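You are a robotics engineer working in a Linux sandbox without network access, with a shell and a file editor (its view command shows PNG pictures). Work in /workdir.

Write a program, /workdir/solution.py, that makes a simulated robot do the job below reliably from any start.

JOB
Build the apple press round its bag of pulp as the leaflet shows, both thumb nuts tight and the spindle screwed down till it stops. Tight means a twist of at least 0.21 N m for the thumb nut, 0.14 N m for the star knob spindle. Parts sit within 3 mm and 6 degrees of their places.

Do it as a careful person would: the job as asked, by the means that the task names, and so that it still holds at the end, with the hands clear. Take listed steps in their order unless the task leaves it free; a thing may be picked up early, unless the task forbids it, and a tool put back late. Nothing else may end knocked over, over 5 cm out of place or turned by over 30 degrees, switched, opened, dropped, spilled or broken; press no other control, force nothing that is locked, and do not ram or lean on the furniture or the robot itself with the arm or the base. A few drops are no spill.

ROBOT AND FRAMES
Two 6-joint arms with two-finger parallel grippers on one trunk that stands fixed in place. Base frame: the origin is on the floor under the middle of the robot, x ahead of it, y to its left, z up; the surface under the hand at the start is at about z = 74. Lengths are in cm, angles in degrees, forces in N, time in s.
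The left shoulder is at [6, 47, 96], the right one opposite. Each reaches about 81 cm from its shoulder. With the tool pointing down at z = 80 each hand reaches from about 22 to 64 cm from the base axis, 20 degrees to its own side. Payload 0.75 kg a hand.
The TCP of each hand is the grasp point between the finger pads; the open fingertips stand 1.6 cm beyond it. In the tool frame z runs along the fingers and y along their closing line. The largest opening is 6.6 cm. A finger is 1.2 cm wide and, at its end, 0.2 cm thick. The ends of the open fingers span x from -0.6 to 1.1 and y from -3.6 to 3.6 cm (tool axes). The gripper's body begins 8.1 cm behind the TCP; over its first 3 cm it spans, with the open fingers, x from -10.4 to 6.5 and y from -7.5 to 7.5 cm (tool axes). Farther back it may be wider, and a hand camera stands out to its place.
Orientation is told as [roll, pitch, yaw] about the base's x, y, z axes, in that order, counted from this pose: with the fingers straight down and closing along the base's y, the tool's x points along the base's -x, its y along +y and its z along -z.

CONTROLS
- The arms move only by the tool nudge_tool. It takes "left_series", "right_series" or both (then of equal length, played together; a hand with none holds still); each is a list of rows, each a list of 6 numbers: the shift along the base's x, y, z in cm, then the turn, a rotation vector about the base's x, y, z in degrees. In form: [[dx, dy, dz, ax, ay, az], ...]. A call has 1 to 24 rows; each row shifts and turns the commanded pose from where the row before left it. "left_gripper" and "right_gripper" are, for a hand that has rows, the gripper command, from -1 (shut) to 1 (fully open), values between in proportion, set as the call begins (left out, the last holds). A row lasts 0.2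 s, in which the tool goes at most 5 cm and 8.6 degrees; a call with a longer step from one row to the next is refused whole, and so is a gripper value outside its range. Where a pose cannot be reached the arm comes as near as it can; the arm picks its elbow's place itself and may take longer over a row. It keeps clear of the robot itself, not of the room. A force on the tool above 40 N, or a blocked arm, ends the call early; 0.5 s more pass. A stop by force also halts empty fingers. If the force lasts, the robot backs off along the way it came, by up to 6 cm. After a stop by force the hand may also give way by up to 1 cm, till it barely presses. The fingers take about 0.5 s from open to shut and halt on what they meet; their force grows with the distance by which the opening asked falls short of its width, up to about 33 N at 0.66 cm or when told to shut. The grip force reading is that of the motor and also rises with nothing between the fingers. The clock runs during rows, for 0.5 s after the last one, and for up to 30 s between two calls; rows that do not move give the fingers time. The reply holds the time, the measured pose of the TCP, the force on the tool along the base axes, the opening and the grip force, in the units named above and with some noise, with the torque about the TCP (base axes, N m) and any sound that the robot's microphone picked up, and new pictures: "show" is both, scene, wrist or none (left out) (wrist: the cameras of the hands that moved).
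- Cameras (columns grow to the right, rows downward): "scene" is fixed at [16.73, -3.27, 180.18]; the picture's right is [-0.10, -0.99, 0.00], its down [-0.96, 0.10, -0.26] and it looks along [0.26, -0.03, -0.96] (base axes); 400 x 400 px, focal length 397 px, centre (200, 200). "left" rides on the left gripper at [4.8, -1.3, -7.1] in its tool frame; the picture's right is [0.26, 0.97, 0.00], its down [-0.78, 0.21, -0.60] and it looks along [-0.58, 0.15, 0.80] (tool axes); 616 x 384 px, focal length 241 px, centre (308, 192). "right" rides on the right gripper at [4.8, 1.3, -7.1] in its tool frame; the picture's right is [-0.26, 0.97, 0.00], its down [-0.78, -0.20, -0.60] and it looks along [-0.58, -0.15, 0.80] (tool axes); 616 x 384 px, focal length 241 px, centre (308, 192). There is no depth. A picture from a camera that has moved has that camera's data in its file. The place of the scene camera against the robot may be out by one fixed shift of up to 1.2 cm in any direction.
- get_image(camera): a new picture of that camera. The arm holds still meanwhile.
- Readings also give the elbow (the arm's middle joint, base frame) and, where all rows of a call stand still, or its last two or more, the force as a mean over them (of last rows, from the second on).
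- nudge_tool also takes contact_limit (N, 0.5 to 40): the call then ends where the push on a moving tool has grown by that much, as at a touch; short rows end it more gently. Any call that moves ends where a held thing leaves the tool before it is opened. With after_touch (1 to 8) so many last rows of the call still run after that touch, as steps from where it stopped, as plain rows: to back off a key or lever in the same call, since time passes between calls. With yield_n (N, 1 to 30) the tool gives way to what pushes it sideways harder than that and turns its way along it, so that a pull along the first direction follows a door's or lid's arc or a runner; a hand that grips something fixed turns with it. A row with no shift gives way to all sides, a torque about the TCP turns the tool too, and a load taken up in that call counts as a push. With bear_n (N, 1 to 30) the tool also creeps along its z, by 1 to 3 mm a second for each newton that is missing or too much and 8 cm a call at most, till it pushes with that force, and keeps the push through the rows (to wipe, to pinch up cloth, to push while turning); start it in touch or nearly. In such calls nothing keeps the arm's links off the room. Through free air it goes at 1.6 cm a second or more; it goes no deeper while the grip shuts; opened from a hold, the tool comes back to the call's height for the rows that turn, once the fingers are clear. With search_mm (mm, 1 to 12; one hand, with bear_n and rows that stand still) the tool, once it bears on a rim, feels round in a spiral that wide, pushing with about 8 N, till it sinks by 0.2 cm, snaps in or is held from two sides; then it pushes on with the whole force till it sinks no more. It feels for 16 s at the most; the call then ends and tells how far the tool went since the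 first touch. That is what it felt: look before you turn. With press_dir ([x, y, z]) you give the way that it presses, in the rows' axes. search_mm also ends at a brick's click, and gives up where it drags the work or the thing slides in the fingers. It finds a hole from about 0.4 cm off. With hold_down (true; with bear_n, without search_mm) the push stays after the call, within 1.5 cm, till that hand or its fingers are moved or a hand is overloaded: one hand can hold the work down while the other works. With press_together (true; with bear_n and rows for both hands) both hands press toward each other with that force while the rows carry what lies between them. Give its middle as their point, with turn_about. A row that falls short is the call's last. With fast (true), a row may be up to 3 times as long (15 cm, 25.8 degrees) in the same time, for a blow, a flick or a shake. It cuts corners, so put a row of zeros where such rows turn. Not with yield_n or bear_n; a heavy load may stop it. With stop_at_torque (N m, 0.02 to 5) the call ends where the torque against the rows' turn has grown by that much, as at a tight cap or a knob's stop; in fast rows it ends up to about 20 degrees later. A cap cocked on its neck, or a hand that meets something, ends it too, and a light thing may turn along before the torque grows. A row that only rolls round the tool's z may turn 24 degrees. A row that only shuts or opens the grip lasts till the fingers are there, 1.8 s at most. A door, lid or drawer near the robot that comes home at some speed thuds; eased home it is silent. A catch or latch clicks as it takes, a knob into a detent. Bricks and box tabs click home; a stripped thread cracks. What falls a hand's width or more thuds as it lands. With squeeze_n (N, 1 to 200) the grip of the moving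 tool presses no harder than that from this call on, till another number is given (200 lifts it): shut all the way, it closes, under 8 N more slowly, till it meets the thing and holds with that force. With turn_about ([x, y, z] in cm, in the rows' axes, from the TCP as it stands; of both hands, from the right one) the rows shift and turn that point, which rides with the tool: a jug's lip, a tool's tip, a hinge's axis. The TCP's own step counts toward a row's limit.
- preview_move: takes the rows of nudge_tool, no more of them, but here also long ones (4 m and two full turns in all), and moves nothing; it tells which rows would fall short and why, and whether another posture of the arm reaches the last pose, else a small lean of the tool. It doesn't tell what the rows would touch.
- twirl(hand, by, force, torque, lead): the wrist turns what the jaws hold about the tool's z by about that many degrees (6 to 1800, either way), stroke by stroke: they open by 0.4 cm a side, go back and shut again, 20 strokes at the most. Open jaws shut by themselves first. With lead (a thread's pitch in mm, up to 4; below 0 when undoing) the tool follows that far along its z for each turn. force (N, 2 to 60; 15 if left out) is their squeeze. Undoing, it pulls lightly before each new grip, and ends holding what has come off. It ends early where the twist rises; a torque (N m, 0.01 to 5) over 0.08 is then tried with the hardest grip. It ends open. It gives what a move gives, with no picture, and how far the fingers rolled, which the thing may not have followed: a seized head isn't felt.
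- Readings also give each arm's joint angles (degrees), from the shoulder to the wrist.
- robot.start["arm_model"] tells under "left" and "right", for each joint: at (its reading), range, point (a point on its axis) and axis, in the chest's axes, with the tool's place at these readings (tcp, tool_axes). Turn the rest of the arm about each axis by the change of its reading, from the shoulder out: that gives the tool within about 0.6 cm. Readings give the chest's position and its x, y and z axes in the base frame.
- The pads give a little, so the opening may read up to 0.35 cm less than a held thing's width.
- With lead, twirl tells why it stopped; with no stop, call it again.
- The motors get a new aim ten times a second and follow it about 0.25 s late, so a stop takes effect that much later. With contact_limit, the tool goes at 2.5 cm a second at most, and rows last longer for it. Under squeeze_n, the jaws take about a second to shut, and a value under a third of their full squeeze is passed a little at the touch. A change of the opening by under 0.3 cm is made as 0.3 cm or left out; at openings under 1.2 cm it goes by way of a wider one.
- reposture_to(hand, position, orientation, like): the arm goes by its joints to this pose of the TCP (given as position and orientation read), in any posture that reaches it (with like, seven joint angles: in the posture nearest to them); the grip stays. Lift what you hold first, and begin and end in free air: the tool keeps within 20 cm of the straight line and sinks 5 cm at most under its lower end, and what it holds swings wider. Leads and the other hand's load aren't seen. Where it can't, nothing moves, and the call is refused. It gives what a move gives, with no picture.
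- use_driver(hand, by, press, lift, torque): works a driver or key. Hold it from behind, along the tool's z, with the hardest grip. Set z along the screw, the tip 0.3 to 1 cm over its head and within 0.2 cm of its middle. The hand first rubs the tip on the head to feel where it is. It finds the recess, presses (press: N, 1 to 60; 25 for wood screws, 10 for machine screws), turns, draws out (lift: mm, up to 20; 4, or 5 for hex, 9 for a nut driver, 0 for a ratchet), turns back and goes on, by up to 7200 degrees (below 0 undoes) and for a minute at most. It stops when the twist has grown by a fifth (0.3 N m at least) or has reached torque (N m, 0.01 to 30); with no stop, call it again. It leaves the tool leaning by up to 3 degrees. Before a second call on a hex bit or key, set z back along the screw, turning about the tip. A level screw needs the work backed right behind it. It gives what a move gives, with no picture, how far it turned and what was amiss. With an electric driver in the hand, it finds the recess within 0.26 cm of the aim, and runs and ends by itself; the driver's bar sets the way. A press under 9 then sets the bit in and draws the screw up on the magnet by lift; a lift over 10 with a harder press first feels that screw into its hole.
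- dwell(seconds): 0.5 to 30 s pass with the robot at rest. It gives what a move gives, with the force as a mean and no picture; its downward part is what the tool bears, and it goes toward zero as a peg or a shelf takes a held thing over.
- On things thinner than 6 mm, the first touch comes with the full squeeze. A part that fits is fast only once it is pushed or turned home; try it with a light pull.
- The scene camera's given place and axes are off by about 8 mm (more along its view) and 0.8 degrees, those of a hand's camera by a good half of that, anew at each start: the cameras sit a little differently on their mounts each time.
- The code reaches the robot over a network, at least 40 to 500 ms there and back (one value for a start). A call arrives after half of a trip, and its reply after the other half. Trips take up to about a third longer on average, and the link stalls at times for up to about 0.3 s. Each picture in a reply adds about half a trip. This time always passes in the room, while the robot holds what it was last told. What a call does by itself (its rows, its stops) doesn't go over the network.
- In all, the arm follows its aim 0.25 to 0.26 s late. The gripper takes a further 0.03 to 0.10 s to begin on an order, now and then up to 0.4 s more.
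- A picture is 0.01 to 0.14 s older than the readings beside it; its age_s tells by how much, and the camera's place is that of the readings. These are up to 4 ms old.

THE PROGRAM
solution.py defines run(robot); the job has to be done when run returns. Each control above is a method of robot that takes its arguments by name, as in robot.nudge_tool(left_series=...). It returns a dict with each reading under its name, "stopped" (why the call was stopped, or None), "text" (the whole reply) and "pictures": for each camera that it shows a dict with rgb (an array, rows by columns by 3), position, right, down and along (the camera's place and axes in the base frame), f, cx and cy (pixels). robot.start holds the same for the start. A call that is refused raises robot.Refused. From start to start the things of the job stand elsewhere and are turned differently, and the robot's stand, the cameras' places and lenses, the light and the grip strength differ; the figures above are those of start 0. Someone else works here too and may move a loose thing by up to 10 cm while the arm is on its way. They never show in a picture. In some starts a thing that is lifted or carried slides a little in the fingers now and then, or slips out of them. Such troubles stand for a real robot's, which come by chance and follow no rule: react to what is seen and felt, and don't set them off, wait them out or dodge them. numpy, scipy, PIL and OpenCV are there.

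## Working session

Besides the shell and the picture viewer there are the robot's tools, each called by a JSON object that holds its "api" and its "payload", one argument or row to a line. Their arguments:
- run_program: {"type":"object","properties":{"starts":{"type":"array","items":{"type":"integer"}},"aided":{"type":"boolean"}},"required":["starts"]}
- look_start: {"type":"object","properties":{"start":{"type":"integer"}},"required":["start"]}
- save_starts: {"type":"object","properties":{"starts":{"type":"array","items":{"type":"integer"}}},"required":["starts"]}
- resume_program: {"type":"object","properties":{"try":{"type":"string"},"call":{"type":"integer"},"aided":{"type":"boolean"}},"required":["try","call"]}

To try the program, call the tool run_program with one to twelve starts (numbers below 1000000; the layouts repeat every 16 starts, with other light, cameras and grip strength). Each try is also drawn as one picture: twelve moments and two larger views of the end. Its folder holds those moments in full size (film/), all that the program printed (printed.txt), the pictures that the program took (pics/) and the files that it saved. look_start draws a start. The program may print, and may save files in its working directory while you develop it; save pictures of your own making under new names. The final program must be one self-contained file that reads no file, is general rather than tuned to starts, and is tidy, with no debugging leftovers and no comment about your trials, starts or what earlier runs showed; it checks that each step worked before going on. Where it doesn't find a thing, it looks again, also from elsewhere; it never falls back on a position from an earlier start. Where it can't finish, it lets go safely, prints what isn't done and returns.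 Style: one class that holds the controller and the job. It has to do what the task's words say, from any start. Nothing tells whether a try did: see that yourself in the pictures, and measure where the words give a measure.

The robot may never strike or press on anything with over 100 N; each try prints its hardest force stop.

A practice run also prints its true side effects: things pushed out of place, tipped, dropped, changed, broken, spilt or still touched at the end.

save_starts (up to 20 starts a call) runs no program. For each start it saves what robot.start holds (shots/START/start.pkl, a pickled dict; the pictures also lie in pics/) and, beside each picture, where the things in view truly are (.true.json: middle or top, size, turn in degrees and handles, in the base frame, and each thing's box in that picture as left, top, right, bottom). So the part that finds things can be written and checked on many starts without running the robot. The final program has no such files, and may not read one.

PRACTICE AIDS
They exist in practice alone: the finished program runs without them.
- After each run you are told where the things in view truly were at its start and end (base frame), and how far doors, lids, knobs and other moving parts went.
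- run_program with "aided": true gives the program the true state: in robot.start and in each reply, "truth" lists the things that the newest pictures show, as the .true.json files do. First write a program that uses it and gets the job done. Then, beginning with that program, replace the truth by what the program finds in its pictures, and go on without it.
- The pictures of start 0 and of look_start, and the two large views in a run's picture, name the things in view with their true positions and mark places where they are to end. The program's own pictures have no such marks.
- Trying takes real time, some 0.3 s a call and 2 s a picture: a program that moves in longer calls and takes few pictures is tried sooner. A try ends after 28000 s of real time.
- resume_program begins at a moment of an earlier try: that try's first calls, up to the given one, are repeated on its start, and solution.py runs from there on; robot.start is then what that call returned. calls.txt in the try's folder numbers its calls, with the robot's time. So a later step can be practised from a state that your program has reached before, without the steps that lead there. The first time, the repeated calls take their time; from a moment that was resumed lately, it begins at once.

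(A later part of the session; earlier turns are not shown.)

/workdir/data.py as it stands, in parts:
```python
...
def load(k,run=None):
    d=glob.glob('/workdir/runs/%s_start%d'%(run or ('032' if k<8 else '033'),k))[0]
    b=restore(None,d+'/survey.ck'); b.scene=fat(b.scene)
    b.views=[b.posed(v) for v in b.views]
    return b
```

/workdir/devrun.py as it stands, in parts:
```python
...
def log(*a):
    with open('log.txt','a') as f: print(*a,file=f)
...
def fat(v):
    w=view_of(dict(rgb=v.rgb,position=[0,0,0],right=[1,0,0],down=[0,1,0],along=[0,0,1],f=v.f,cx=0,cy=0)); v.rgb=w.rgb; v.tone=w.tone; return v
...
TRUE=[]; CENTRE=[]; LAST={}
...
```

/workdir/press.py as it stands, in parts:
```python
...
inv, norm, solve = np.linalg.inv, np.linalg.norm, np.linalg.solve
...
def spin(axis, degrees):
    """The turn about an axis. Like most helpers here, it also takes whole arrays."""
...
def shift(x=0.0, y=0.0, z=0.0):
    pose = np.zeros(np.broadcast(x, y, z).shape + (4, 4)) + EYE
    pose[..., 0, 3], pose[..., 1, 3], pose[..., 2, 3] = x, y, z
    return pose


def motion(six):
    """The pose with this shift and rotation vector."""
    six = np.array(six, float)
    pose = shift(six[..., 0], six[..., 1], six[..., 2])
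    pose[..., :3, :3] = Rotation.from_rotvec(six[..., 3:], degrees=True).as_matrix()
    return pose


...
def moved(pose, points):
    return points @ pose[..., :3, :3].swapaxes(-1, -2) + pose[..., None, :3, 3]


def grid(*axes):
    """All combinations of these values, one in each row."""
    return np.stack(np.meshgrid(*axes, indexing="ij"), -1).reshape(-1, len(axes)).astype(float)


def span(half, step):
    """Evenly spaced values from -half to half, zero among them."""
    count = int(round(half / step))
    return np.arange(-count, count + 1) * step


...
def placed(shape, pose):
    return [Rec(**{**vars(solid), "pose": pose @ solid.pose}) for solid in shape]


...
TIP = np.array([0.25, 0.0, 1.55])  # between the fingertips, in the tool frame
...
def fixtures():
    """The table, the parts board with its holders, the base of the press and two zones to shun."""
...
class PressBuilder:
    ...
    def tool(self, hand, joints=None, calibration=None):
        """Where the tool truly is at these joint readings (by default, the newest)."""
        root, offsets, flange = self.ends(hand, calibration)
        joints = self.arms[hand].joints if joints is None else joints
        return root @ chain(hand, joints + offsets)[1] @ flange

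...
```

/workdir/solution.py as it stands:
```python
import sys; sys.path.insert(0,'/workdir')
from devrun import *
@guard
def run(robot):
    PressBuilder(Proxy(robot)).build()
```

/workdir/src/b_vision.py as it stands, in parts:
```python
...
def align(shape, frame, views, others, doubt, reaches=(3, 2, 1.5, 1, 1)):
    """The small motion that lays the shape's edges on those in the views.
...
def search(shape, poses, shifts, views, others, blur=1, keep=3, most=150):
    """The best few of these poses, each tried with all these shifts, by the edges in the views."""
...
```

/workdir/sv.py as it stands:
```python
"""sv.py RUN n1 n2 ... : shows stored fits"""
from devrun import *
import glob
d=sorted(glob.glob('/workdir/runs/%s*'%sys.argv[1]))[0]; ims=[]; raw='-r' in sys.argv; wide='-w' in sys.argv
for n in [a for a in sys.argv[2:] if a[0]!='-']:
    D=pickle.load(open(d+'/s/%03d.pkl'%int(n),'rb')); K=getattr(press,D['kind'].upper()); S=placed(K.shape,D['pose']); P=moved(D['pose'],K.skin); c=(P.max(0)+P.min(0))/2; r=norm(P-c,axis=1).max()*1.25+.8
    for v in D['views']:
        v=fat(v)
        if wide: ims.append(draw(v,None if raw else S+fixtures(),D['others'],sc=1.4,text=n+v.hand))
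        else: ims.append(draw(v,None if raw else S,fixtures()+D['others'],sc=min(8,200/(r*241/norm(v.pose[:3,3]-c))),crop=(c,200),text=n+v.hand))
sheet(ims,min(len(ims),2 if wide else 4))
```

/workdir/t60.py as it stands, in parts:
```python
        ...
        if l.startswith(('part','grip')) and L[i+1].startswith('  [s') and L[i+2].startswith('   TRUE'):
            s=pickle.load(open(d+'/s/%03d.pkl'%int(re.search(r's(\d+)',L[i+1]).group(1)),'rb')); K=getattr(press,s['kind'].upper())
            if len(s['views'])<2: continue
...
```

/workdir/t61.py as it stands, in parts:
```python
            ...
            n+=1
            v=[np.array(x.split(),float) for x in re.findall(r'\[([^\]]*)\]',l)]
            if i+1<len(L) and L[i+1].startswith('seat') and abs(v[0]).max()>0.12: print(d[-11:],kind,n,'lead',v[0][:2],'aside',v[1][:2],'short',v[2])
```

```bash
cd /workdir; ./lf 054 89 "STEP 0" 48 150 | tail -36; grep -n -B3 -A3 "12.94" runs/054_start88/log.txt | cut -c1-150
```

```text
seat [ 0.01  0.03 -0.  ] (0, 0, 0) [-0.7  1.4  3.4]
part [ 0.02  0.01 -0.05 -0.32 -0.15 -0.55] 0.79 184
   TRUE stave free 2 [-3.1  4.3  7.7] minus est [ 0.01 -0.02  0.  ] 0 yaw -145.0 125.5
MOVE stave right w0.98 h8.37 t6 cost 0.6 drop 0.00 [-3.1  4.3  3.4]->[ 5.  -1.6  3.5]
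part [-0.02  0.1   0.    0.48  0.43  0.17] 0.81 93
   TRUE stave free 1 [-3.1  4.3  7.7] minus est [-0.   -0.08 -0.  ] 0 yaw -145.0 125.6
shut 0.89 0.98 [-0.09 -0.1   0.05]
lift [ 0.11  0.04 -0.11] 0.89 [ 0.5  1.4 -3.4]
watch 2.778119559387473 122 [ -4.42 -22.24 -10.52] 0.07480291729682319
grip [ 0.   -0.06 -0.06 -0.06 -0.57 -0.23] 0.8 163
   TRUE stave held 2 [ 5.1 -1.8  9.9] minus est [-0.05 -0.03 -0.05] 0 yaw -108.0 162.2
enter [0. 0. 0.] [0. 0. 0.] [ 0.06 -0.14 -0.73] [-2.9 -2.7  9.3]
  push [-0.07 -0.49 -0.64] [-1.3  0.8 11.9]
enter [-0.04 -0.29  0.  ] [0. 0. 0.] [ 0.1  -0.04 -0.64] [ 3.9  2.6 11.5]
  push [-0.03 -0.21 -0.63] [ 1.1  2.  11.1]
enter [-0.06 -0.42  0.  ] [0. 0. 0.] [ 0.08  0.19 -0.62] [ 0.7  1.1 10.3]
  push [-0.06 -0.15 -0.59] [ 0.7  1.4 12.7]
watch 3.540865384644195 396 [19.9  -3.99 -5.4 ] 0.3552004656890206
grip [ 0.02  0.02 -0.09 -0.28 10.81 -0.06] 0.77 171
   TRUE stave held 2 [ 4.7 -2.3 10.1] minus est [-0.01  0.01  0.05] 11 yaw -108.0 162.2
TROUBLE the stave has slid in the fingers [3.0, 0.89]
MOVE stave right w0.99 h8.29 t16 cost 2.8 drop 0.00 [-5.   1.6  3.5]->[-5.   1.6  3.5]
watch 2.82899637161946 167 [ -0.8  -22.66 -10.52] -0.011526548151720637
grip [-0.    0.   -0.01  0.25 -0.18  0.05] 0.75 174
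   TRUE stave held 2 [-5.   1.4 10.1] minus est [ 0.05 -0.04 -0.02] 0 yaw -108.0 161.6
enter [0. 0. 0.] [0. 0. 0.] [ 0.04 -0.08 -0.11] [ 0.  -0.1  2.7]
grip [-0.01 -0.01  0.03 -0.02  0.77 -0.  ] 0.7 138
   TRUE stave held 2 [-5.   1.6  7.8] minus est [0.   0.02 0.08] 0 yaw -108.0 161.7
seat [ 0.01 -0.11 -0.03] (0, 0, 0) [-0.2  0.2  3.3]
part [ 0.03  0.02 -0.03  0.45 -0.15 -1.28] 0.76 167
   TRUE stave free 2 [-5.   1.6  7.7] minus est [ 0.02 -0.02 -0.02] 0 yaw -108.0 160.7
MOVE stave right w0.98 h8.37 t6 cost 0.5 drop 0.00 [-5.   1.7  3.5]->[ 5.  -1.6  3.5]
part [-0.05 -0.08  0.01 -0.36  0.29 -0.12] 0.71 93
   TRUE stave free 1 [-5.   1.6  7.7] minus est [ 0.04  0.03 -0.03] 0 yaw -108.0 160.6
shut 0.89 0.98 [-0.03  0.03  0.06]
lift [-0.02 -0.08 -0.21] 0.89 [-1.  -0.3 -3.2]
447-watch 3.2923113468488463 306 [ 9.14 18.12 -5.4 ] 0.16632866563891932
448-  fix right 0.7 274 [-0.   -0.    0.01  0.02 -0.02  0.02] 
449-  fix left 0.82 133 [ 0.02  0.   -0.    0.07 -0.   -0.01] 
450:grip [-0.61  0.22  1.22  0.13 12.94 -0.23] 0.74 62
451-  [s67 call 627]
452-   TRUE stave held 2 [-5.   1.7  9.6] minus est [-1.01  0.73  1.06] 0 yaw 73.0 162.1
453-TROUBLE the stave has slid in the fingers [2.29, 1.59]
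```

```bash
cd /workdir; ./lf 054 79 "STEP 16" 200 150 | grep -v "^stroke\|^Z\|^watch" | head -120
```

```text
STEP 16 nut
MOVE nut left w2.90 h2.15 t36 cost 4.0 drop 0.00 [-15.1  39.9   0.2]->[ 0.   9.8 17.6]
part [ 0.19  0.12 -0.01  0.12  0.27  0.05] 0.5 78
shut 2.71 2.9 [-0.11 -0.07  0.  ]
lift [-0.14  0.08 -0.32] 2.71 [ 0.2 -0.8 -5.5]
grip [  0.31  -0.1   -0.1   -0.86 -25.64   0.37] 0.69 112
TROUBLE the nut has slid in the fingers [2.71, 3.76]
MOVE nut left w2.81 h2.17 t10 cost 4.7 drop 0.00 [-4.  19.   0.8]->[-4.  19.   0.8]
grip [-0.03 -0.09 -0.12  1.33 -2.71 -0.17] 0.67 94
   TRUE nut held 2 [-4.  19.   3.1] minus est [ 0.07  0.03 -0.05] 2 yaw -118.0 150.0
enter [0. 0. 0.] [0. 0. 0.] [-0.12  0.04 -0.22] [-6.8  5.5  1.8]
grip [-0.    0.02  0.07 -0.38  0.9   0.1 ] 0.72 90
   TRUE nut held 2 [-3.7 18.9  1.8] minus est [ 0.01  0.04 -0.05] 4 yaw -119.0 149.8
seat [ 0.29 -0.13  0.15] (0, 0, 0) [ 4.  -2.2  6.3]
part [ 0.25 -0.01  0.08  0.98 -0.91  0.  ] 0.77 158
   TRUE nut free 2 [-3.7 19.   1.7] minus est [ 0.07  0.02 -0.08] 0 yaw -118.0 150.0
MOVE nut left w2.90 h2.21 t24 cost 1.6 drop 0.00 [-3.8 19.   0.9]->[ 0.   9.8 17.6]
part [ 0.05  0.07 -0.02  0.81 -0.46  0.  ] 0.77 73
shut 2.87 2.9 [-0.01  0.07  0.02]
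lift [-0.06  0.05  0.04] 2.87 [ 5.2 -3.4 -4.6]
grip [-0.09 -0.    0.03  0.65 -1.62 -0.28] 0.77 120
enter [0. 0. 0.] [0. 0. 0.] [-0.01  0.04 -0.1 ] [ 0.9 -1.1  1.9]
grip [ 0.01 -0.03  0.02 -0.19 -0.01  0.11] 0.7 117
   TRUE nut held 2 [ 0.   9.8 18.5] minus est [0.   0.01 0.03] 0 yaw -79.0 129.8
seat [-0.   -0.   -0.01] (0, 0, 0) [1.2 0.2 3.2]
part [ 0.05  0.04 -0.02  0.55 -1.24  0.  ] 0.74 156
   TRUE nut free 2 [ 0.   9.8 18.5] minus est [-0.03 -0.04  0.04] 0 yaw -79.0 130.0
ARC left 126 66 48.00000000010319
part [-0.03 -0.02  0.02 -0.13  0.44  0.  ] 0.67 86
   NOW hoop [ 0.  -0.1 11.5] 0 -151.0 call 1059
   NOW bag [-0.1  0.   7.5] 0 -52.0 call 1059
part [-0.    0.01  0.01 -0.2  -0.07 -0.  ] 0.66 86
   TRUE nut free 1 [ 0.   9.8 18.4] minus est [-0.01 -0.03  0.04] 0 yaw -107.0 130.0
   NOW plate [-0.1  0.  11.2] 0 -71.0 call 1078
part [-0.01  0.01 -0.   -0.03  0.06 -0.  ] 0.73 86
   TRUE nut free 1 [ 0.   9.8 18.2] minus est [ 0.01 -0.04 -0.03] 0 yaw -153.0 130.0
part [-0.   -0.   -0.01  0.04  0.13  0.  ] 0.73 86
   TRUE nut free 1 [ 0.   9.8 18.1] minus est [ 0.01 -0.03  0.01] 0 yaw 163.0 130.0
part [ 0.01 -0.   -0.02  0.14  0.27  0.  ] 0.75 86
   TRUE nut free 1 [ 0.   9.8 17.9] minus est [-0.01 -0.03 -0.04] 0 yaw 117.0 130.0
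part [ 0.    0.   -0.01  0.11 -0.03  0.  ] 0.72 86
   TRUE nut free 1 [ 0.   9.8 17.8] minus est [-0.01 -0.03  0.  ] 0 yaw 73.0 130.0
  ! 1155 nudge_tool stopped in row 21 (left hand): the torque grew by the amount asked; the com {}
part [-0.    0.    0.03 -0.06  0.02 -0.  ] 0.72 86
   TRUE nut free 1 [ 0.   9.8 17.7] minus est [-0.   -0.03 -0.05] 0 yaw -103.0 130.0
  ! 1164 nudge_tool stopped in row 4 (left hand): the torque grew by the amount asked; the comm {}
  ! 1170 nudge_tool stopped in row 7 (left hand): the torque grew by the amount asked; the comm {}
part [-0.    0.01 -0.02 -0.18  0.08 -0.  ] 0.78 164
   TRUE nut free 2 [ 0.   9.8 17.7] minus est [-0.   -0.04 -0.02] 0 yaw -112.0 130.0
TIGHT [ 0.01  9.85 16.87] True
CHECKPOINT step16 1179 cpu 136 clock 1890.4
STEP 17 nut
MOVE nut left w2.90 h1.71 t72 cost 6.8 drop 0.00 [13.6 39.6  0.7]->[ 0.  -9.8 17.6]
part [-0.01 -0.04 -0.01  0.29 -0.12 -0.12] 0.77 60
   TRUE nut free 1 [ 0.   9.8 17.7] minus est [-14.07 -30.26  16.46] 0 yaw -112.0 40.1
shut 2.71 2.9 [0.04 0.03 0.06]
lift [ 0.16 -0.04  0.27] 2.71 [ 8.3 -2.  -4.3]
grip [-0.08  0.04  0.18 -0.19 -0.13  0.47] 0.72 109
enter [0. 0. 0.] [0. 0. 0.] [ 0.   -0.02 -0.47] [ 0.7 -0.9  1.5]
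  push [ 0.03  0.07 -0.15] [ 1.5 -1.   0.6]
grip [ 0.01 -0.09  0.01  0.04 -1.76 -0.17] 0.72 114
seat [-0.1  -0.12  0.3 ] (0, 0, 0) [-1.5  1.1  0.8]
grip [-0.02  0.16  0.1  -0.22  1.4   0.21] 0.76 105
seat [ 0.08 -0.01  0.11] [0. 0. 0.] [ 1.1 -5.6  1.1]
part [ 0.   -0.1  -0.02 -0.01  0.07 -0.  ] 0.79 157
ARC right 126 66 18.00000000035271
part [-0.03  0.03  0.13 -0.4  -0.22  0.  ] 0.76 72
part [-0.    0.01 -0.11 -0.11  0.19 -0.  ] 0.7 72
   NOW bag [-0.2  0.   7.5] 0 -52.0 call 1273
part [ 0.   -0.01  0.01  0.11  0.25 -0.  ] 0.76 72
part [-0.01 -0.    0.01  0.01  0.06 -0.  ] 0.76 72
part [-0.01  0.    0.   -0.01  0.02 -0.  ] 0.69 72
part [-0.01 -0.01  0.01  0.12  0.15 -0.  ] 0.7 72
  ! 1362 nudge_tool stopped in row 21 (right hand): the torque grew by the amount asked; the co {}
part [-0.01  0.01  0.01  0.    0.07 -0.  ] 0.75 73
  ! 1371 nudge_tool stopped in row 8 (right hand): the torque grew by the amount asked; the com {}
  ! 1378 nudge_tool stopped in row 3 (right hand): the torque grew by the amount asked; the com {}
part [-0.03  0.09 -0.02  0.04 -0.02 -0.  ] 0.74 157
TIGHT [-0.09 -9.77 16.86] True
CHECKPOINT step17 1388 cpu 142 clock 2290.7
STEP 18 spindle
MOVE spindle right w4.90 h7.47 t48 cost 2.5 drop 0.00 [  5.3 -32.3   3.3]->[ 0.   0.  14.8]
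part [-0.11 -0.02  0.    0.24  0.61 -0.24] 0.59 99
shut 4.79 4.9 [0.08 0.07 0.07]
lift [ 0.01  0.02 -0.19] 4.79 [ 3.8  2.4 -6.1]
  ! 1404 nudge_tool stopped in row 4 (right hand): the held thing left the tool; the commanded  {}
TROUBLE the right arm stopped short: stopped in row 4 (right hand): the held thing left the tool; the commanded pose is now the measured one [3.5, 0.0
identify spindle True False w 0.87 s 0.54 c 0.61 177 2 [  2.12 -30.38   2.43] [-0.96  0.16  0.25]
identify spindle True True w 0.90 s 0.56 c 0.62 396 4 [  2.11 -30.41   2.32] [-0.96  0.15  0.25]
MOVE spindle right w4.90 h7.60 t30 cost 1.7 drop 0.00 [  5.6 -31.    1.5]->[ 0.   0.  14.8]
part [0.06 0.14 0.   0.16 0.58 0.27] 0.49 91
shut 4.88 4.9 [-0.07 -0.03 -0.04]
lift [-0.03 -0.1  -0.26] 4.88 [ 2.2  1.2 -5.8]
grip [ 0.05  0.02 -0.04  0.5   1.17 -0.28] 0.56 165
enter [0. 0. 0.] [0. 0. 0.] [ 0.09  0.09 -0.14] [1.1 0.5 2. ]
grip [-0.    0.1   0.04  0.74  1.52 -0.48] 0.56 132
seat [-0.26 -0.23  0.06] (0, 0, 0) [ 0.6 -0.1  2.8]
part [-0.22 -0.1   0.02 -0.6   0.17 -0.  ] 0.56 149
ARC right 126 66 24.000000000257415
part [-0.   -0.01  0.02  0.23 -0.27  0.  ] 0.33 66
part [ 0.    0.    0.09 -0.36  0.09 -0.  ] 0.33 64
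part [ 0.    0.01  0.12 -0.39 -0.09  0.  ] 0.38 62
part [ 0.01  0.    0.23 -0.11  0.14 -0.  ] 0.35 58
part [ 0.    0.01  0.09 -0.28  0.09 -0.  ] 0.37 59
  ! 1546 nudge_tool stopped in row 20 (right hand): the torque grew by the amount asked; the co {}
  ! 1554 nudge_tool stopped in row 7 (right hand): the torque grew by the amount asked; the com {}
  ! 1561 nudge_tool stopped in row 5 (right hand): the torque grew by the amount asked; the com {}
part [ 0.03 -0.01  0.   -0.02  0.21 -0.  ] 0.4 106
TIGHT [-0.22 -0.1  13.2 ] False
identify spindle True True w 0.98 s 0.67 c 0.43 151 2 [ 0.05 -0.09 16.92] [-0.02  0.    1.  ]
CHECKPOINT step18 1581 cpu 167 clock 2681.6
END calls 1587 wall 2016 cpu 167
```

```bash
cd /workdir; export OMP_NUM_THREADS=1 OPENBLAS_NUM_THREADS=1; python sv.py 054_start88 67 68; sed -n 436,462p runs/054_start88/log.txt | cut -c1-150
```

```text
  [s65 call 604]
   TRUE stave free 2 [-5.1 -1.7  7.7] minus est [-0.01  0.04 -0.05] 0 yaw -72.0 17.6
CHECKPOINT step8 604 cpu 91 clock 1062.3
STEP 9 stave
MOVE stave left w2.37 h8.73 t36 cost 4.7 drop 0.00 [-8.5 28.2  0.8]->[-5.   1.6  3.5]
  fix left 0.84 116 [-0.02 -0.02  0.02 -0.09 -0.05 -0.08] 
part [-0.02 -0.05  0.   -0.39 -0.31 -1.03] 0.79 90
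  [s66 call 609]
   TRUE stave free 1 [-8.5 28.2  5.1] minus est [ 0.05  0.02 -0.  ] 0 yaw -90.0 179.0
shut 2.32 2.37 [ 0.   -0.08  0.19]
lift [ 0.04  0.1  -0.23] 2.32 [ 2.5 -1.  -3.2]
watch 3.2923113468488463 306 [ 9.14 18.12 -5.4 ] 0.16632866563891932
  fix right 0.7 274 [-0.   -0.    0.01  0.02 -0.02  0.02] 
  fix left 0.82 133 [ 0.02  0.   -0.    0.07 -0.   -0.01] 
grip [-0.61  0.22  1.22  0.13 12.94 -0.23] 0.74 62
  [s67 call 627]
   TRUE stave held 2 [-5.   1.7  9.6] minus est [-1.01  0.73  1.06] 0 yaw 73.0 162.1
TROUBLE the stave has slid in the fingers [2.29, 1.59]
MOVE stave left w2.39 h10.43 t22 cost 4.7 drop 0.00 [-5.   1.6  3.5]->[-5.   1.6  3.5]
watch 2.3349704502504647 0 [ 9.16 18.25 -5.66] 0.15725115681546897
  fix right 0.67 272 [-0.01  0.    0.01  0.04  0.    0.02] 
  fix left 0.82 149 [ 0.03  0.   -0.02  0.03  0.01 -0.  ] 
grip [  0.79  -0.27  -0.97   0.39 -13.28  -0.47] 0.82 115
  [s68 call 637]
   TRUE stave held 2 [-5.8  2.1 10.9] minus est [ 0.02  0.02 -0.06] 13 yaw 73.0 162.4
TROUBLE the stave has slid in the fingers [2.29, 1.59]
MOVE stave left w2.39 h9.03 t36 cost 2.5 drop 0.70 [-5.   1.6  3.5]->[-5.   1.6  3.5]
```

View /workdir/v/m.png

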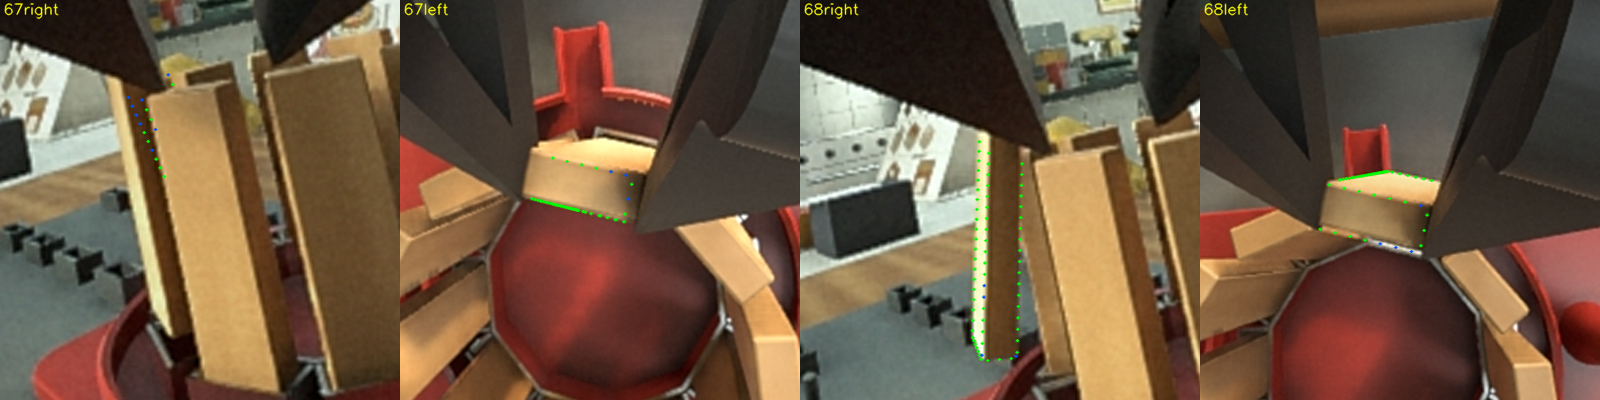

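```bash
cd /workdir; export OMP_NUM_THREADS=1 OPENBLAS_NUM_THREADS=1; cat > t62.py <<'E'
import sys,glob,re,pickle,cv2
from devrun import *
fixed=fixtures(); rng=np.random.default_rng(0); out=[]
for st in map(int,sys.argv[1:]):
    d='runs/054_start%d'%st; L=open(d+'/log.txt').read().split('\n')
    for i,l in enumerate(L):
        w=l.split()
        if l.startswith('MOVE'): kind,hand=w[1],w[2]; first=True
        if l.startswith('grip') and L[i+1].startswith('  [s') and L[i+2].startswith('   TRUE') and first:
            first=False; n=int(re.search(r's(\d+)',L[i+1]).group(1))
            s=pickle.load(open(d+'/s/%03d.pkl'%n,'rb')); K=getattr(press,s['kind'].upper())
            views=[fat(v) for v in s['views']]; others=fixed+s['others']; tool=s['tools'][hand]; frame=tool@shift(*TIP)@shift(z=-.6)
            six=np.array(re.search(r'\[([^\]]*)\]',l).group(1).split(),float); pose=frame@inv(motion(six))@inv(frame)@s['pose']
            true=np.array(re.search(r'\[([^\]]*)\]',L[i+2]).group(1).split(),float)
            slides=span(2,.1); turns=spin(Y,span(30,2)); shifts=grid(slides,span(.2,.1),slides)
            starts=search(K.shape,frame@turns@inv(frame)@pose,shifts@frame[:3,:3].T,views,others,1,4); F=[]
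            for start in [pose]+starts:
                f=align(placed(K.shape,start),start@inv(pose)@frame,views,others,[.2,.15,.2,1,4,1],(2,1.5,1,1,1)); p=f.change@start
                F.append((f.share,f.count,norm(moved(p-pose,K.skin),axis=1).max(),norm((p@K.middle)[:3,3]-true)))
            out.append((st,n,kind,np.array(F)))
pickle.dump(out,open('v/m%s.pkl'%sys.argv[1],'wb'))
E
(timeout 570 python t62.py 79 82 83 84 85 & timeout 570 python t62.py 86 87 88 89 90; wait); python - <<'E'
import pickle,numpy as np
out=pickle.load(open('v/m79.pkl','rb'))+pickle.load(open('v/m86.pkl','rb')); print(len(out))
for w in 0,.15,.3,.5:
    E=[];bad=[]
    for st,n,k,F in out:
        key=F[:,0]-.2*np.minimum(F[:,2],.5)+w*F[:,1]/F[:,1].max(); e=F[key.argmax(),3]; E.append(e)
        if e>.3: bad.append((st,n,k,round(e,2),round(F[:,3].min(),2)))
    print(w,np.mean(np.minimum(E,.3)).round(4),bad)
E
```

```text
224
0 0.0791 [(79, 65, 'stave', np.float64(0.37), np.float64(0.25)), (82, 130, 'nut', np.float64(19.81), np.float64(19.52)), (87, 123, 'nut', np.float64(19.84), np.float64(19.84)), (90, 120, 'nut', np.float64(19.86), np.float64(19.86))]
0.15 0.0791 [(79, 65, 'stave', np.float64(0.97), np.float64(0.25)), (82, 130, 'nut', np.float64(19.81), np.float64(19.52)), (87, 123, 'nut', np.float64(19.84), np.float64(19.84)), (90, 120, 'nut', np.float64(19.86), np.float64(19.86))]
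0.3 0.0791 [(79, 65, 'stave', np.float64(0.97), np.float64(0.25)), (82, 130, 'nut', np.float64(19.81), np.float64(19.52)), (87, 123, 'nut', np.float64(19.84), np.float64(19.84)), (90, 120, 'nut', np.float64(19.86), np.float64(19.86))]
0.5 0.0791 [(79, 65, 'stave', np.float64(0.97), np.float64(0.25)), (82, 130, 'nut', np.float64(19.81), np.float64(19.52)), (87, 123, 'nut', np.float64(19.84), np.float64(19.84)), (90, 120, 'nut', np.float64(19.86), np.float64(19.86))]
```

```bash
cd /workdir; cat src/a_geom.py
```

```text
"""Builds the apple press round its bag of pulp.

The hand cameras first calibrate both arms on the press and its parts board, then find the parts by
their colours and edges. Each part is fetched, measured in the fingers, seated under the eye of the
other hand and checked where it rests. The nuts and the spindle are turned till the twist is there.

Lengths are in cm and angles in degrees. Poses are 4 x 4 matrices in the press frame: its origin
is on the table top under the middle of the press, z is up and the spout points along -x.
A step that goes wrong raises RuntimeError and is tried anew; LookupError ends the job.
"""
from itertools import islice, product
from types import SimpleNamespace as Rec

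import cv2
import numpy as np
from scipy.spatial.distance import cdist
from scipy.spatial.transform import Rotation

X, Y, Z = 0, 1, 2
EYE = np.eye(4)
inv, norm, solve = np.linalg.inv, np.linalg.norm, np.linalg.solve


# ---------------------------------------------------------------- rigid motions

def spin(axis, degrees):
    """The turn about an axis. Like most helpers here, it also takes whole arrays."""
    angle, i, j = np.radians(degrees), (axis + 1) % 3, (axis + 2) % 3
    pose = np.zeros(np.shape(angle) + (4, 4)) + EYE
    pose[..., i, i] = pose[..., j, j] = np.cos(angle)
    pose[..., j, i], pose[..., i, j] = np.sin(angle), -np.sin(angle)
    return pose


def shift(x=0.0, y=0.0, z=0.0):
    pose = np.zeros(np.broadcast(x, y, z).shape + (4, 4)) + EYE
    pose[..., 0, 3], pose[..., 1, 3], pose[..., 2, 3] = x, y, z
    return pose


def motion(six):
    """The pose with this shift and rotation vector."""
    six = np.array(six, float)
    pose = shift(six[..., 0], six[..., 1], six[..., 2])
    pose[..., :3, :3] = Rotation.from_rotvec(six[..., 3:], degrees=True).as_matrix()
    return pose


def six_of(pose):
    """The shift and the rotation vector of a pose."""
    turn = Rotation.from_matrix(pose[..., :3, :3]).as_rotvec(degrees=True)
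    return np.concatenate([pose[..., :3, 3], turn], -1)


def step_between(start, end):
    """Shift and rotation vector from one pose to another, along the outer axes."""
    turn = six_of(end @ inv(start))[..., 3:]
    return np.concatenate([end[..., :3, 3] - start[..., :3, 3], turn], -1)


def stepped(pose, six):
    """The pose shifted, and turned about its own origin, along the outer axes."""
    out = motion(six) @ pose
    out[..., :3, 3] = pose[..., :3, 3] + np.asarray(six)[..., :3]
    return out


def moved(pose, points):
    return points @ pose[..., :3, :3].swapaxes(-1, -2) + pose[..., None, :3, 3]


def grid(*axes):
    """All combinations of these values, one in each row."""
    return np.stack(np.meshgrid(*axes, indexing="ij"), -1).reshape(-1, len(axes)).astype(float)


def span(half, step):
    """Evenly spaced values from -half to half, zero among them."""
    count = int(round(half / step))
    return np.arange(-count, count + 1) * step


def unit(vectors):
    return vectors / (norm(vectors, axis=-1, keepdims=True) + 1e-12)


def angle_between(a, b):
    return np.degrees(np.arccos(np.clip((unit(a) * unit(b)).sum(-1), -1, 1)))


def pointing(heading, tilt):
    """Tool orientation: the fingers lean from straight down toward `heading`, camera below."""
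    return spin(Z, heading) @ spin(Y, 180.0 - np.asarray(tilt))


# ---------------------------------------------------------------- solids
# A shape is a list of solids. The same solids give the edges that the cameras look for, hide
# what lies behind them and keep the arms clear.

def along(a, b, step):
    """Points on the line from a to b, and its direction at each."""
    a, b = np.array(a, float), np.array(b, float)
    count = max(1, int(norm(b - a) / step))
    part = (np.arange(count)[:, None] + 0.5) / count
    return np.hstack([a + (b - a) * part, np.tile(unit(b - a), (count, 1))])


def ring(radius, z, step):
    """Points on a circle about z, and its direction at each."""
    count = max(10, int(2 * np.pi * radius / step))
    angle = 2 * np.pi * (np.arange(count) + 0.5) / count
    cos, sin = np.cos(angle), np.sin(angle)
    return np.c_[radius * cos, radius * sin, z + 0 * cos, -sin, cos, 0 * cos]


def moved_edges(pose, edges):
    return np.hstack([moved(pose, edges[:, :3]), edges[:, 3:] @ pose[:3, :3].T])


def wires(lines, step=0.5):
    """Edges without a body."""
    edges = np.vstack([along(a, b, step) for a, b in lines])
    return Rec(kind="wires", pose=EYE, edges=edges)


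def rim(radius, z, y=0.0, step=0.4):
    """A round edge without a body."""
    return Rec(kind="wires", pose=shift(y=y), edges=ring(radius, z, step))


def slab(z0, low, z1, high=None, step=0.5):
    """A box or wedge with the sections (x0, x1, y0, y1) at z0 and z1. Step 0: no edges."""
    low = np.array(low, float)
    high = low if high is None else np.array(high, float)
    corners = np.array([[s[i], s[j], z] for s, z in ((low, z0), (high, z1))
                        for i, j in ((0, 2), (1, 2), (1, 3), (0, 3))])
    planes = np.zeros((6, 4))
    for k, lean in enumerate((high - low) / (z1 - z0)):
        planes[k, [k // 2, 2, 3]] = np.array([1, -lean, lean * z0 - low[k]]) / np.hypot(1, lean)
    planes[4:, 2:] = [[1, -z0], [1, -z1]]
    planes[::2] *= -1
    pairs = [pair for k in range(4) for pair in
             ((k, (k + 1) % 4), (k + 4, (k + 1) % 4 + 4), (k, k + 4))] if step else []
    edges = [along(corners[a], corners[b], step) for a, b in pairs]
    middle = corners.mean(0)
    return Rec(kind="slab", pose=EYE, planes=planes, corners=corners, middle=middle, step=step,
               size=norm(corners - middle, axis=1).max(),
               edges=np.vstack(edges + [np.zeros((0, 6))]))


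def box(dx, dy, z0, z1, x=0.0, y=0.0, step=0.5):
    return slab(z0, (x - dx / 2, x + dx / 2, y - dy / 2, y + dy / 2), z1, step=step)


def drum(radius, z0, z1, bore=0.0, top=None, ends=(0, 1), step=0.4):
    """A cylinder, tube or cone about z; `ends` tells which of its rims show as edges."""
    radii = (radius, radius if top is None else top)
    rims = [ring(r, (z0, z1)[end], step) for end in ends if step for r in (radii[end], bore) if r]
    corners = grid(*[(-max(radii), max(radii))] * 2, (z0, z1))
    return Rec(kind="drum", pose=EYE, radii=radii, bore=bore, z0=z0, z1=z1, corners=corners,
               middle=corners.mean(0), size=np.hypot(max(radii), (z1 - z0) / 2), step=step,
               smooth=False, edges=np.vstack(rims + [np.zeros((0, 6))]))


def lathe(profile, step=0.5):
    """A smooth body of revolution from (radius, z) pairs; only its contour shows as an edge."""
    shape = [drum(r0, z0, z1, top=r1, ends=(0,), step=step)
             for (r0, z0), (r1, z1) in zip(profile, profile[1:])]
    for solid in shape:
        solid.smooth = True
    return shape


def placed(shape, pose):
    return [Rec(**{**vars(solid), "pose": pose @ solid.pose}) for solid in shape]


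def skin(shape, step):
    """Points all over the surface of a shape."""
    def spread(length):
        return np.linspace(0, 1, int(np.ceil(length / step)) + 1)

    out = []
    for solid in shape:
        if solid.kind == "slab":
            c = solid.corners
            u, v, w = grid(*[spread(max(norm(c[k] - c[0]), norm(c[6] - c[m])))
                             for k, m in ((1, 7), (3, 5), (4, 2))]).T[..., None]
            outer = ((u % 1 == 0) | (v % 1 == 0) | (w % 1 == 0))[:, 0]
            low, high = [a + (b - a) * u + (d - a) * v for a, b, _, d in (c[:4], c[4:])]
            out.append(moved(solid.pose, (low + (high - low) * w)[outer]))
        elif solid.kind == "drum":
            for part in spread(solid.z1 - solid.z0):
                outer = np.interp(part, (0, 1), solid.radii)
                inner = solid.bore if part % 1 == 0 else outer
                for radius in inner + (outer - inner) * spread(outer - inner):
                    points = ring(radius, solid.z0 + part * (solid.z1 - solid.z0), step)[:, :3]
                    out.append(moved(solid.pose, points))
    return np.vstack(out)


def distance(shape, points, cap):
    """How far each point is from the shape (negative inside), up to `cap`."""
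    out = np.full(len(points), float(cap))
    low, high = points.min(0) - cap, points.max(0) + cap
    columns = points.T.copy()
    for solid in shape:
        if solid.kind == "wires":
            continue
        corners = moved(solid.pose, solid.corners)
        first, last = corners.min(0), corners.max(0)
        if (first > high).any() or (last < low).any():
            continue
        near = np.flatnonzero((columns[Z] < last[Z] + cap) & (abs(
            columns[Y] - (first[Y] + last[Y]) / 2) < (last[Y] - first[Y]) / 2 + cap))
        near = near[(columns[X, near] > first[X] - cap) & (columns[X, near] < last[X] + cap)]
        if not len(near):
            continue
        local = (points[near] - solid.pose[:3, 3]) @ solid.pose[:3, :3]
        if solid.kind == "slab":
            over = solid.planes[:, :3] @ local.T + solid.planes[:, 3:]
            over = np.maximum(over[::2], over[1::2])
        else:
            radial, z = np.hypot(local[:, 0], local[:, 1]), local[:, 2]
            side = radial - np.interp(z, (solid.z0, solid.z1), solid.radii)
            side = np.maximum(side, solid.bore - radial) if solid.bore else side
            over = np.array([side, np.maximum(solid.z0 - z, z - solid.z1)])
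        gap = norm(np.maximum(over, 0), axis=0) + np.minimum(over.max(0), 0)
        out[near] = np.minimum(out[near], gap)
    return out


def hidden(shape, eye, points, shrink=0.04):
    """Which points the shape hides from the eye."""
    out = np.zeros(len(points), bool)
    solids = [solid for solid in shape if solid.kind != "wires"]
    if not solids or not len(points):
        return out
    rays = points - eye
    middles = np.array([s.pose[:3, :3] @ s.middle + s.pose[:3, 3] for s in solids]) - eye
    sizes = np.array([s.size for s in solids])[:, None]
    ahead = middles @ unit(rays).T
    close = ((middles ** 2).sum(1)[:, None] - ahead ** 2 < sizes ** 2) & (
        ahead - sizes < norm(rays, axis=1))
    for k in np.flatnonzero(close.any(1)):
        solid, which = solids[k], np.flatnonzero(close[k] & ~out)
        start = (eye - solid.pose[:3, 3]) @ solid.pose[:3, :3]
        out[which] = crosses(solid, start, rays[which] @ solid.pose[:3, :3], shrink)
    return out


def crosses(solid, start, rays, shrink):
    """Whether the stretches from `start` to `start + rays` pass through the solid."""
    with np.errstate(all="ignore"):
        if solid.kind == "slab":
            rate = solid.planes[:, :3] @ rays.T
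            at = -(solid.planes[:, :3] @ start + solid.planes[:, 3] + shrink)[:, None] / rate
            enter, leave = np.where(rate < 0, at, 0).max(0), np.where(rate >= 0, at, 1).min(0)
            return enter < leave.clip(None, 1)

        def within(radius):
            a, b = (rays[:, :2] ** 2).sum(1), rays[:, :2] @ start[:2]
            root = np.sqrt(b * b - a * (start[:2] @ start[:2] - radius ** 2))
            return (-b - root) / a, (-b + root) / a

        caps = (np.array([[solid.z0 + shrink], [solid.z1 - shrink]]) - start[2]) / rays[:, 2]
        enter, leave = within(min(solid.radii) - shrink)
        enter = np.maximum(enter, caps.min(0)).clip(0, None)
        leave = np.minimum(leave, caps.max(0)).clip(None, 1)
        if not solid.bore:
            return enter < leave
        first, last = within(solid.bore + shrink)
        return (enter < leave) & ~((first < enter) & (leave < last))


def outline(shape, eye):
    """Points and directions of all edges of a shape, with the flanks of round solids."""
    out, faced = [], None
    for solid in shape:
        edges = [solid.edges]
        if solid.kind == "drum" and solid.step:
            x, y, z = (eye - solid.pose[:3, 3]) @ solid.pose[:3, :3]
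            (r0, r1), z0, z1 = solid.radii, solid.z0, solid.z1
            level = r0 + (r1 - r0) * (z - z0) / (z1 - z0)
            if solid.smooth:
                facing = solid.edges[:, :2] @ (x, y) / r0
                below = np.full(len(facing), z < z0) if faced is None else facing > faced
                edges, faced = [solid.edges[below != (facing > level)]], level
            cos = level / (np.hypot(x, y) + 1e-9)
            for side in (-1, 1) if abs(cos) < 1 else ():
                angle = np.arctan2(y, x) + side * np.arccos(cos)
                u, v = np.cos(angle), np.sin(angle)
                edges.append(along((r0 * u, r0 * v, z0), (r1 * u, r1 * v, z1), solid.step))
        out.append(moved_edges(solid.pose, np.vstack(edges)))
    return np.vstack(out)
```

```bash
cd /workdir; ./build.sh; cp final.py solution.py; cp -r src src_055; rm -rf runs/04[0-5]_start*/pics runs/03*_start*/pics
```

```text
undefined set() unused set()
unknown attrs set() 2023 lines
```

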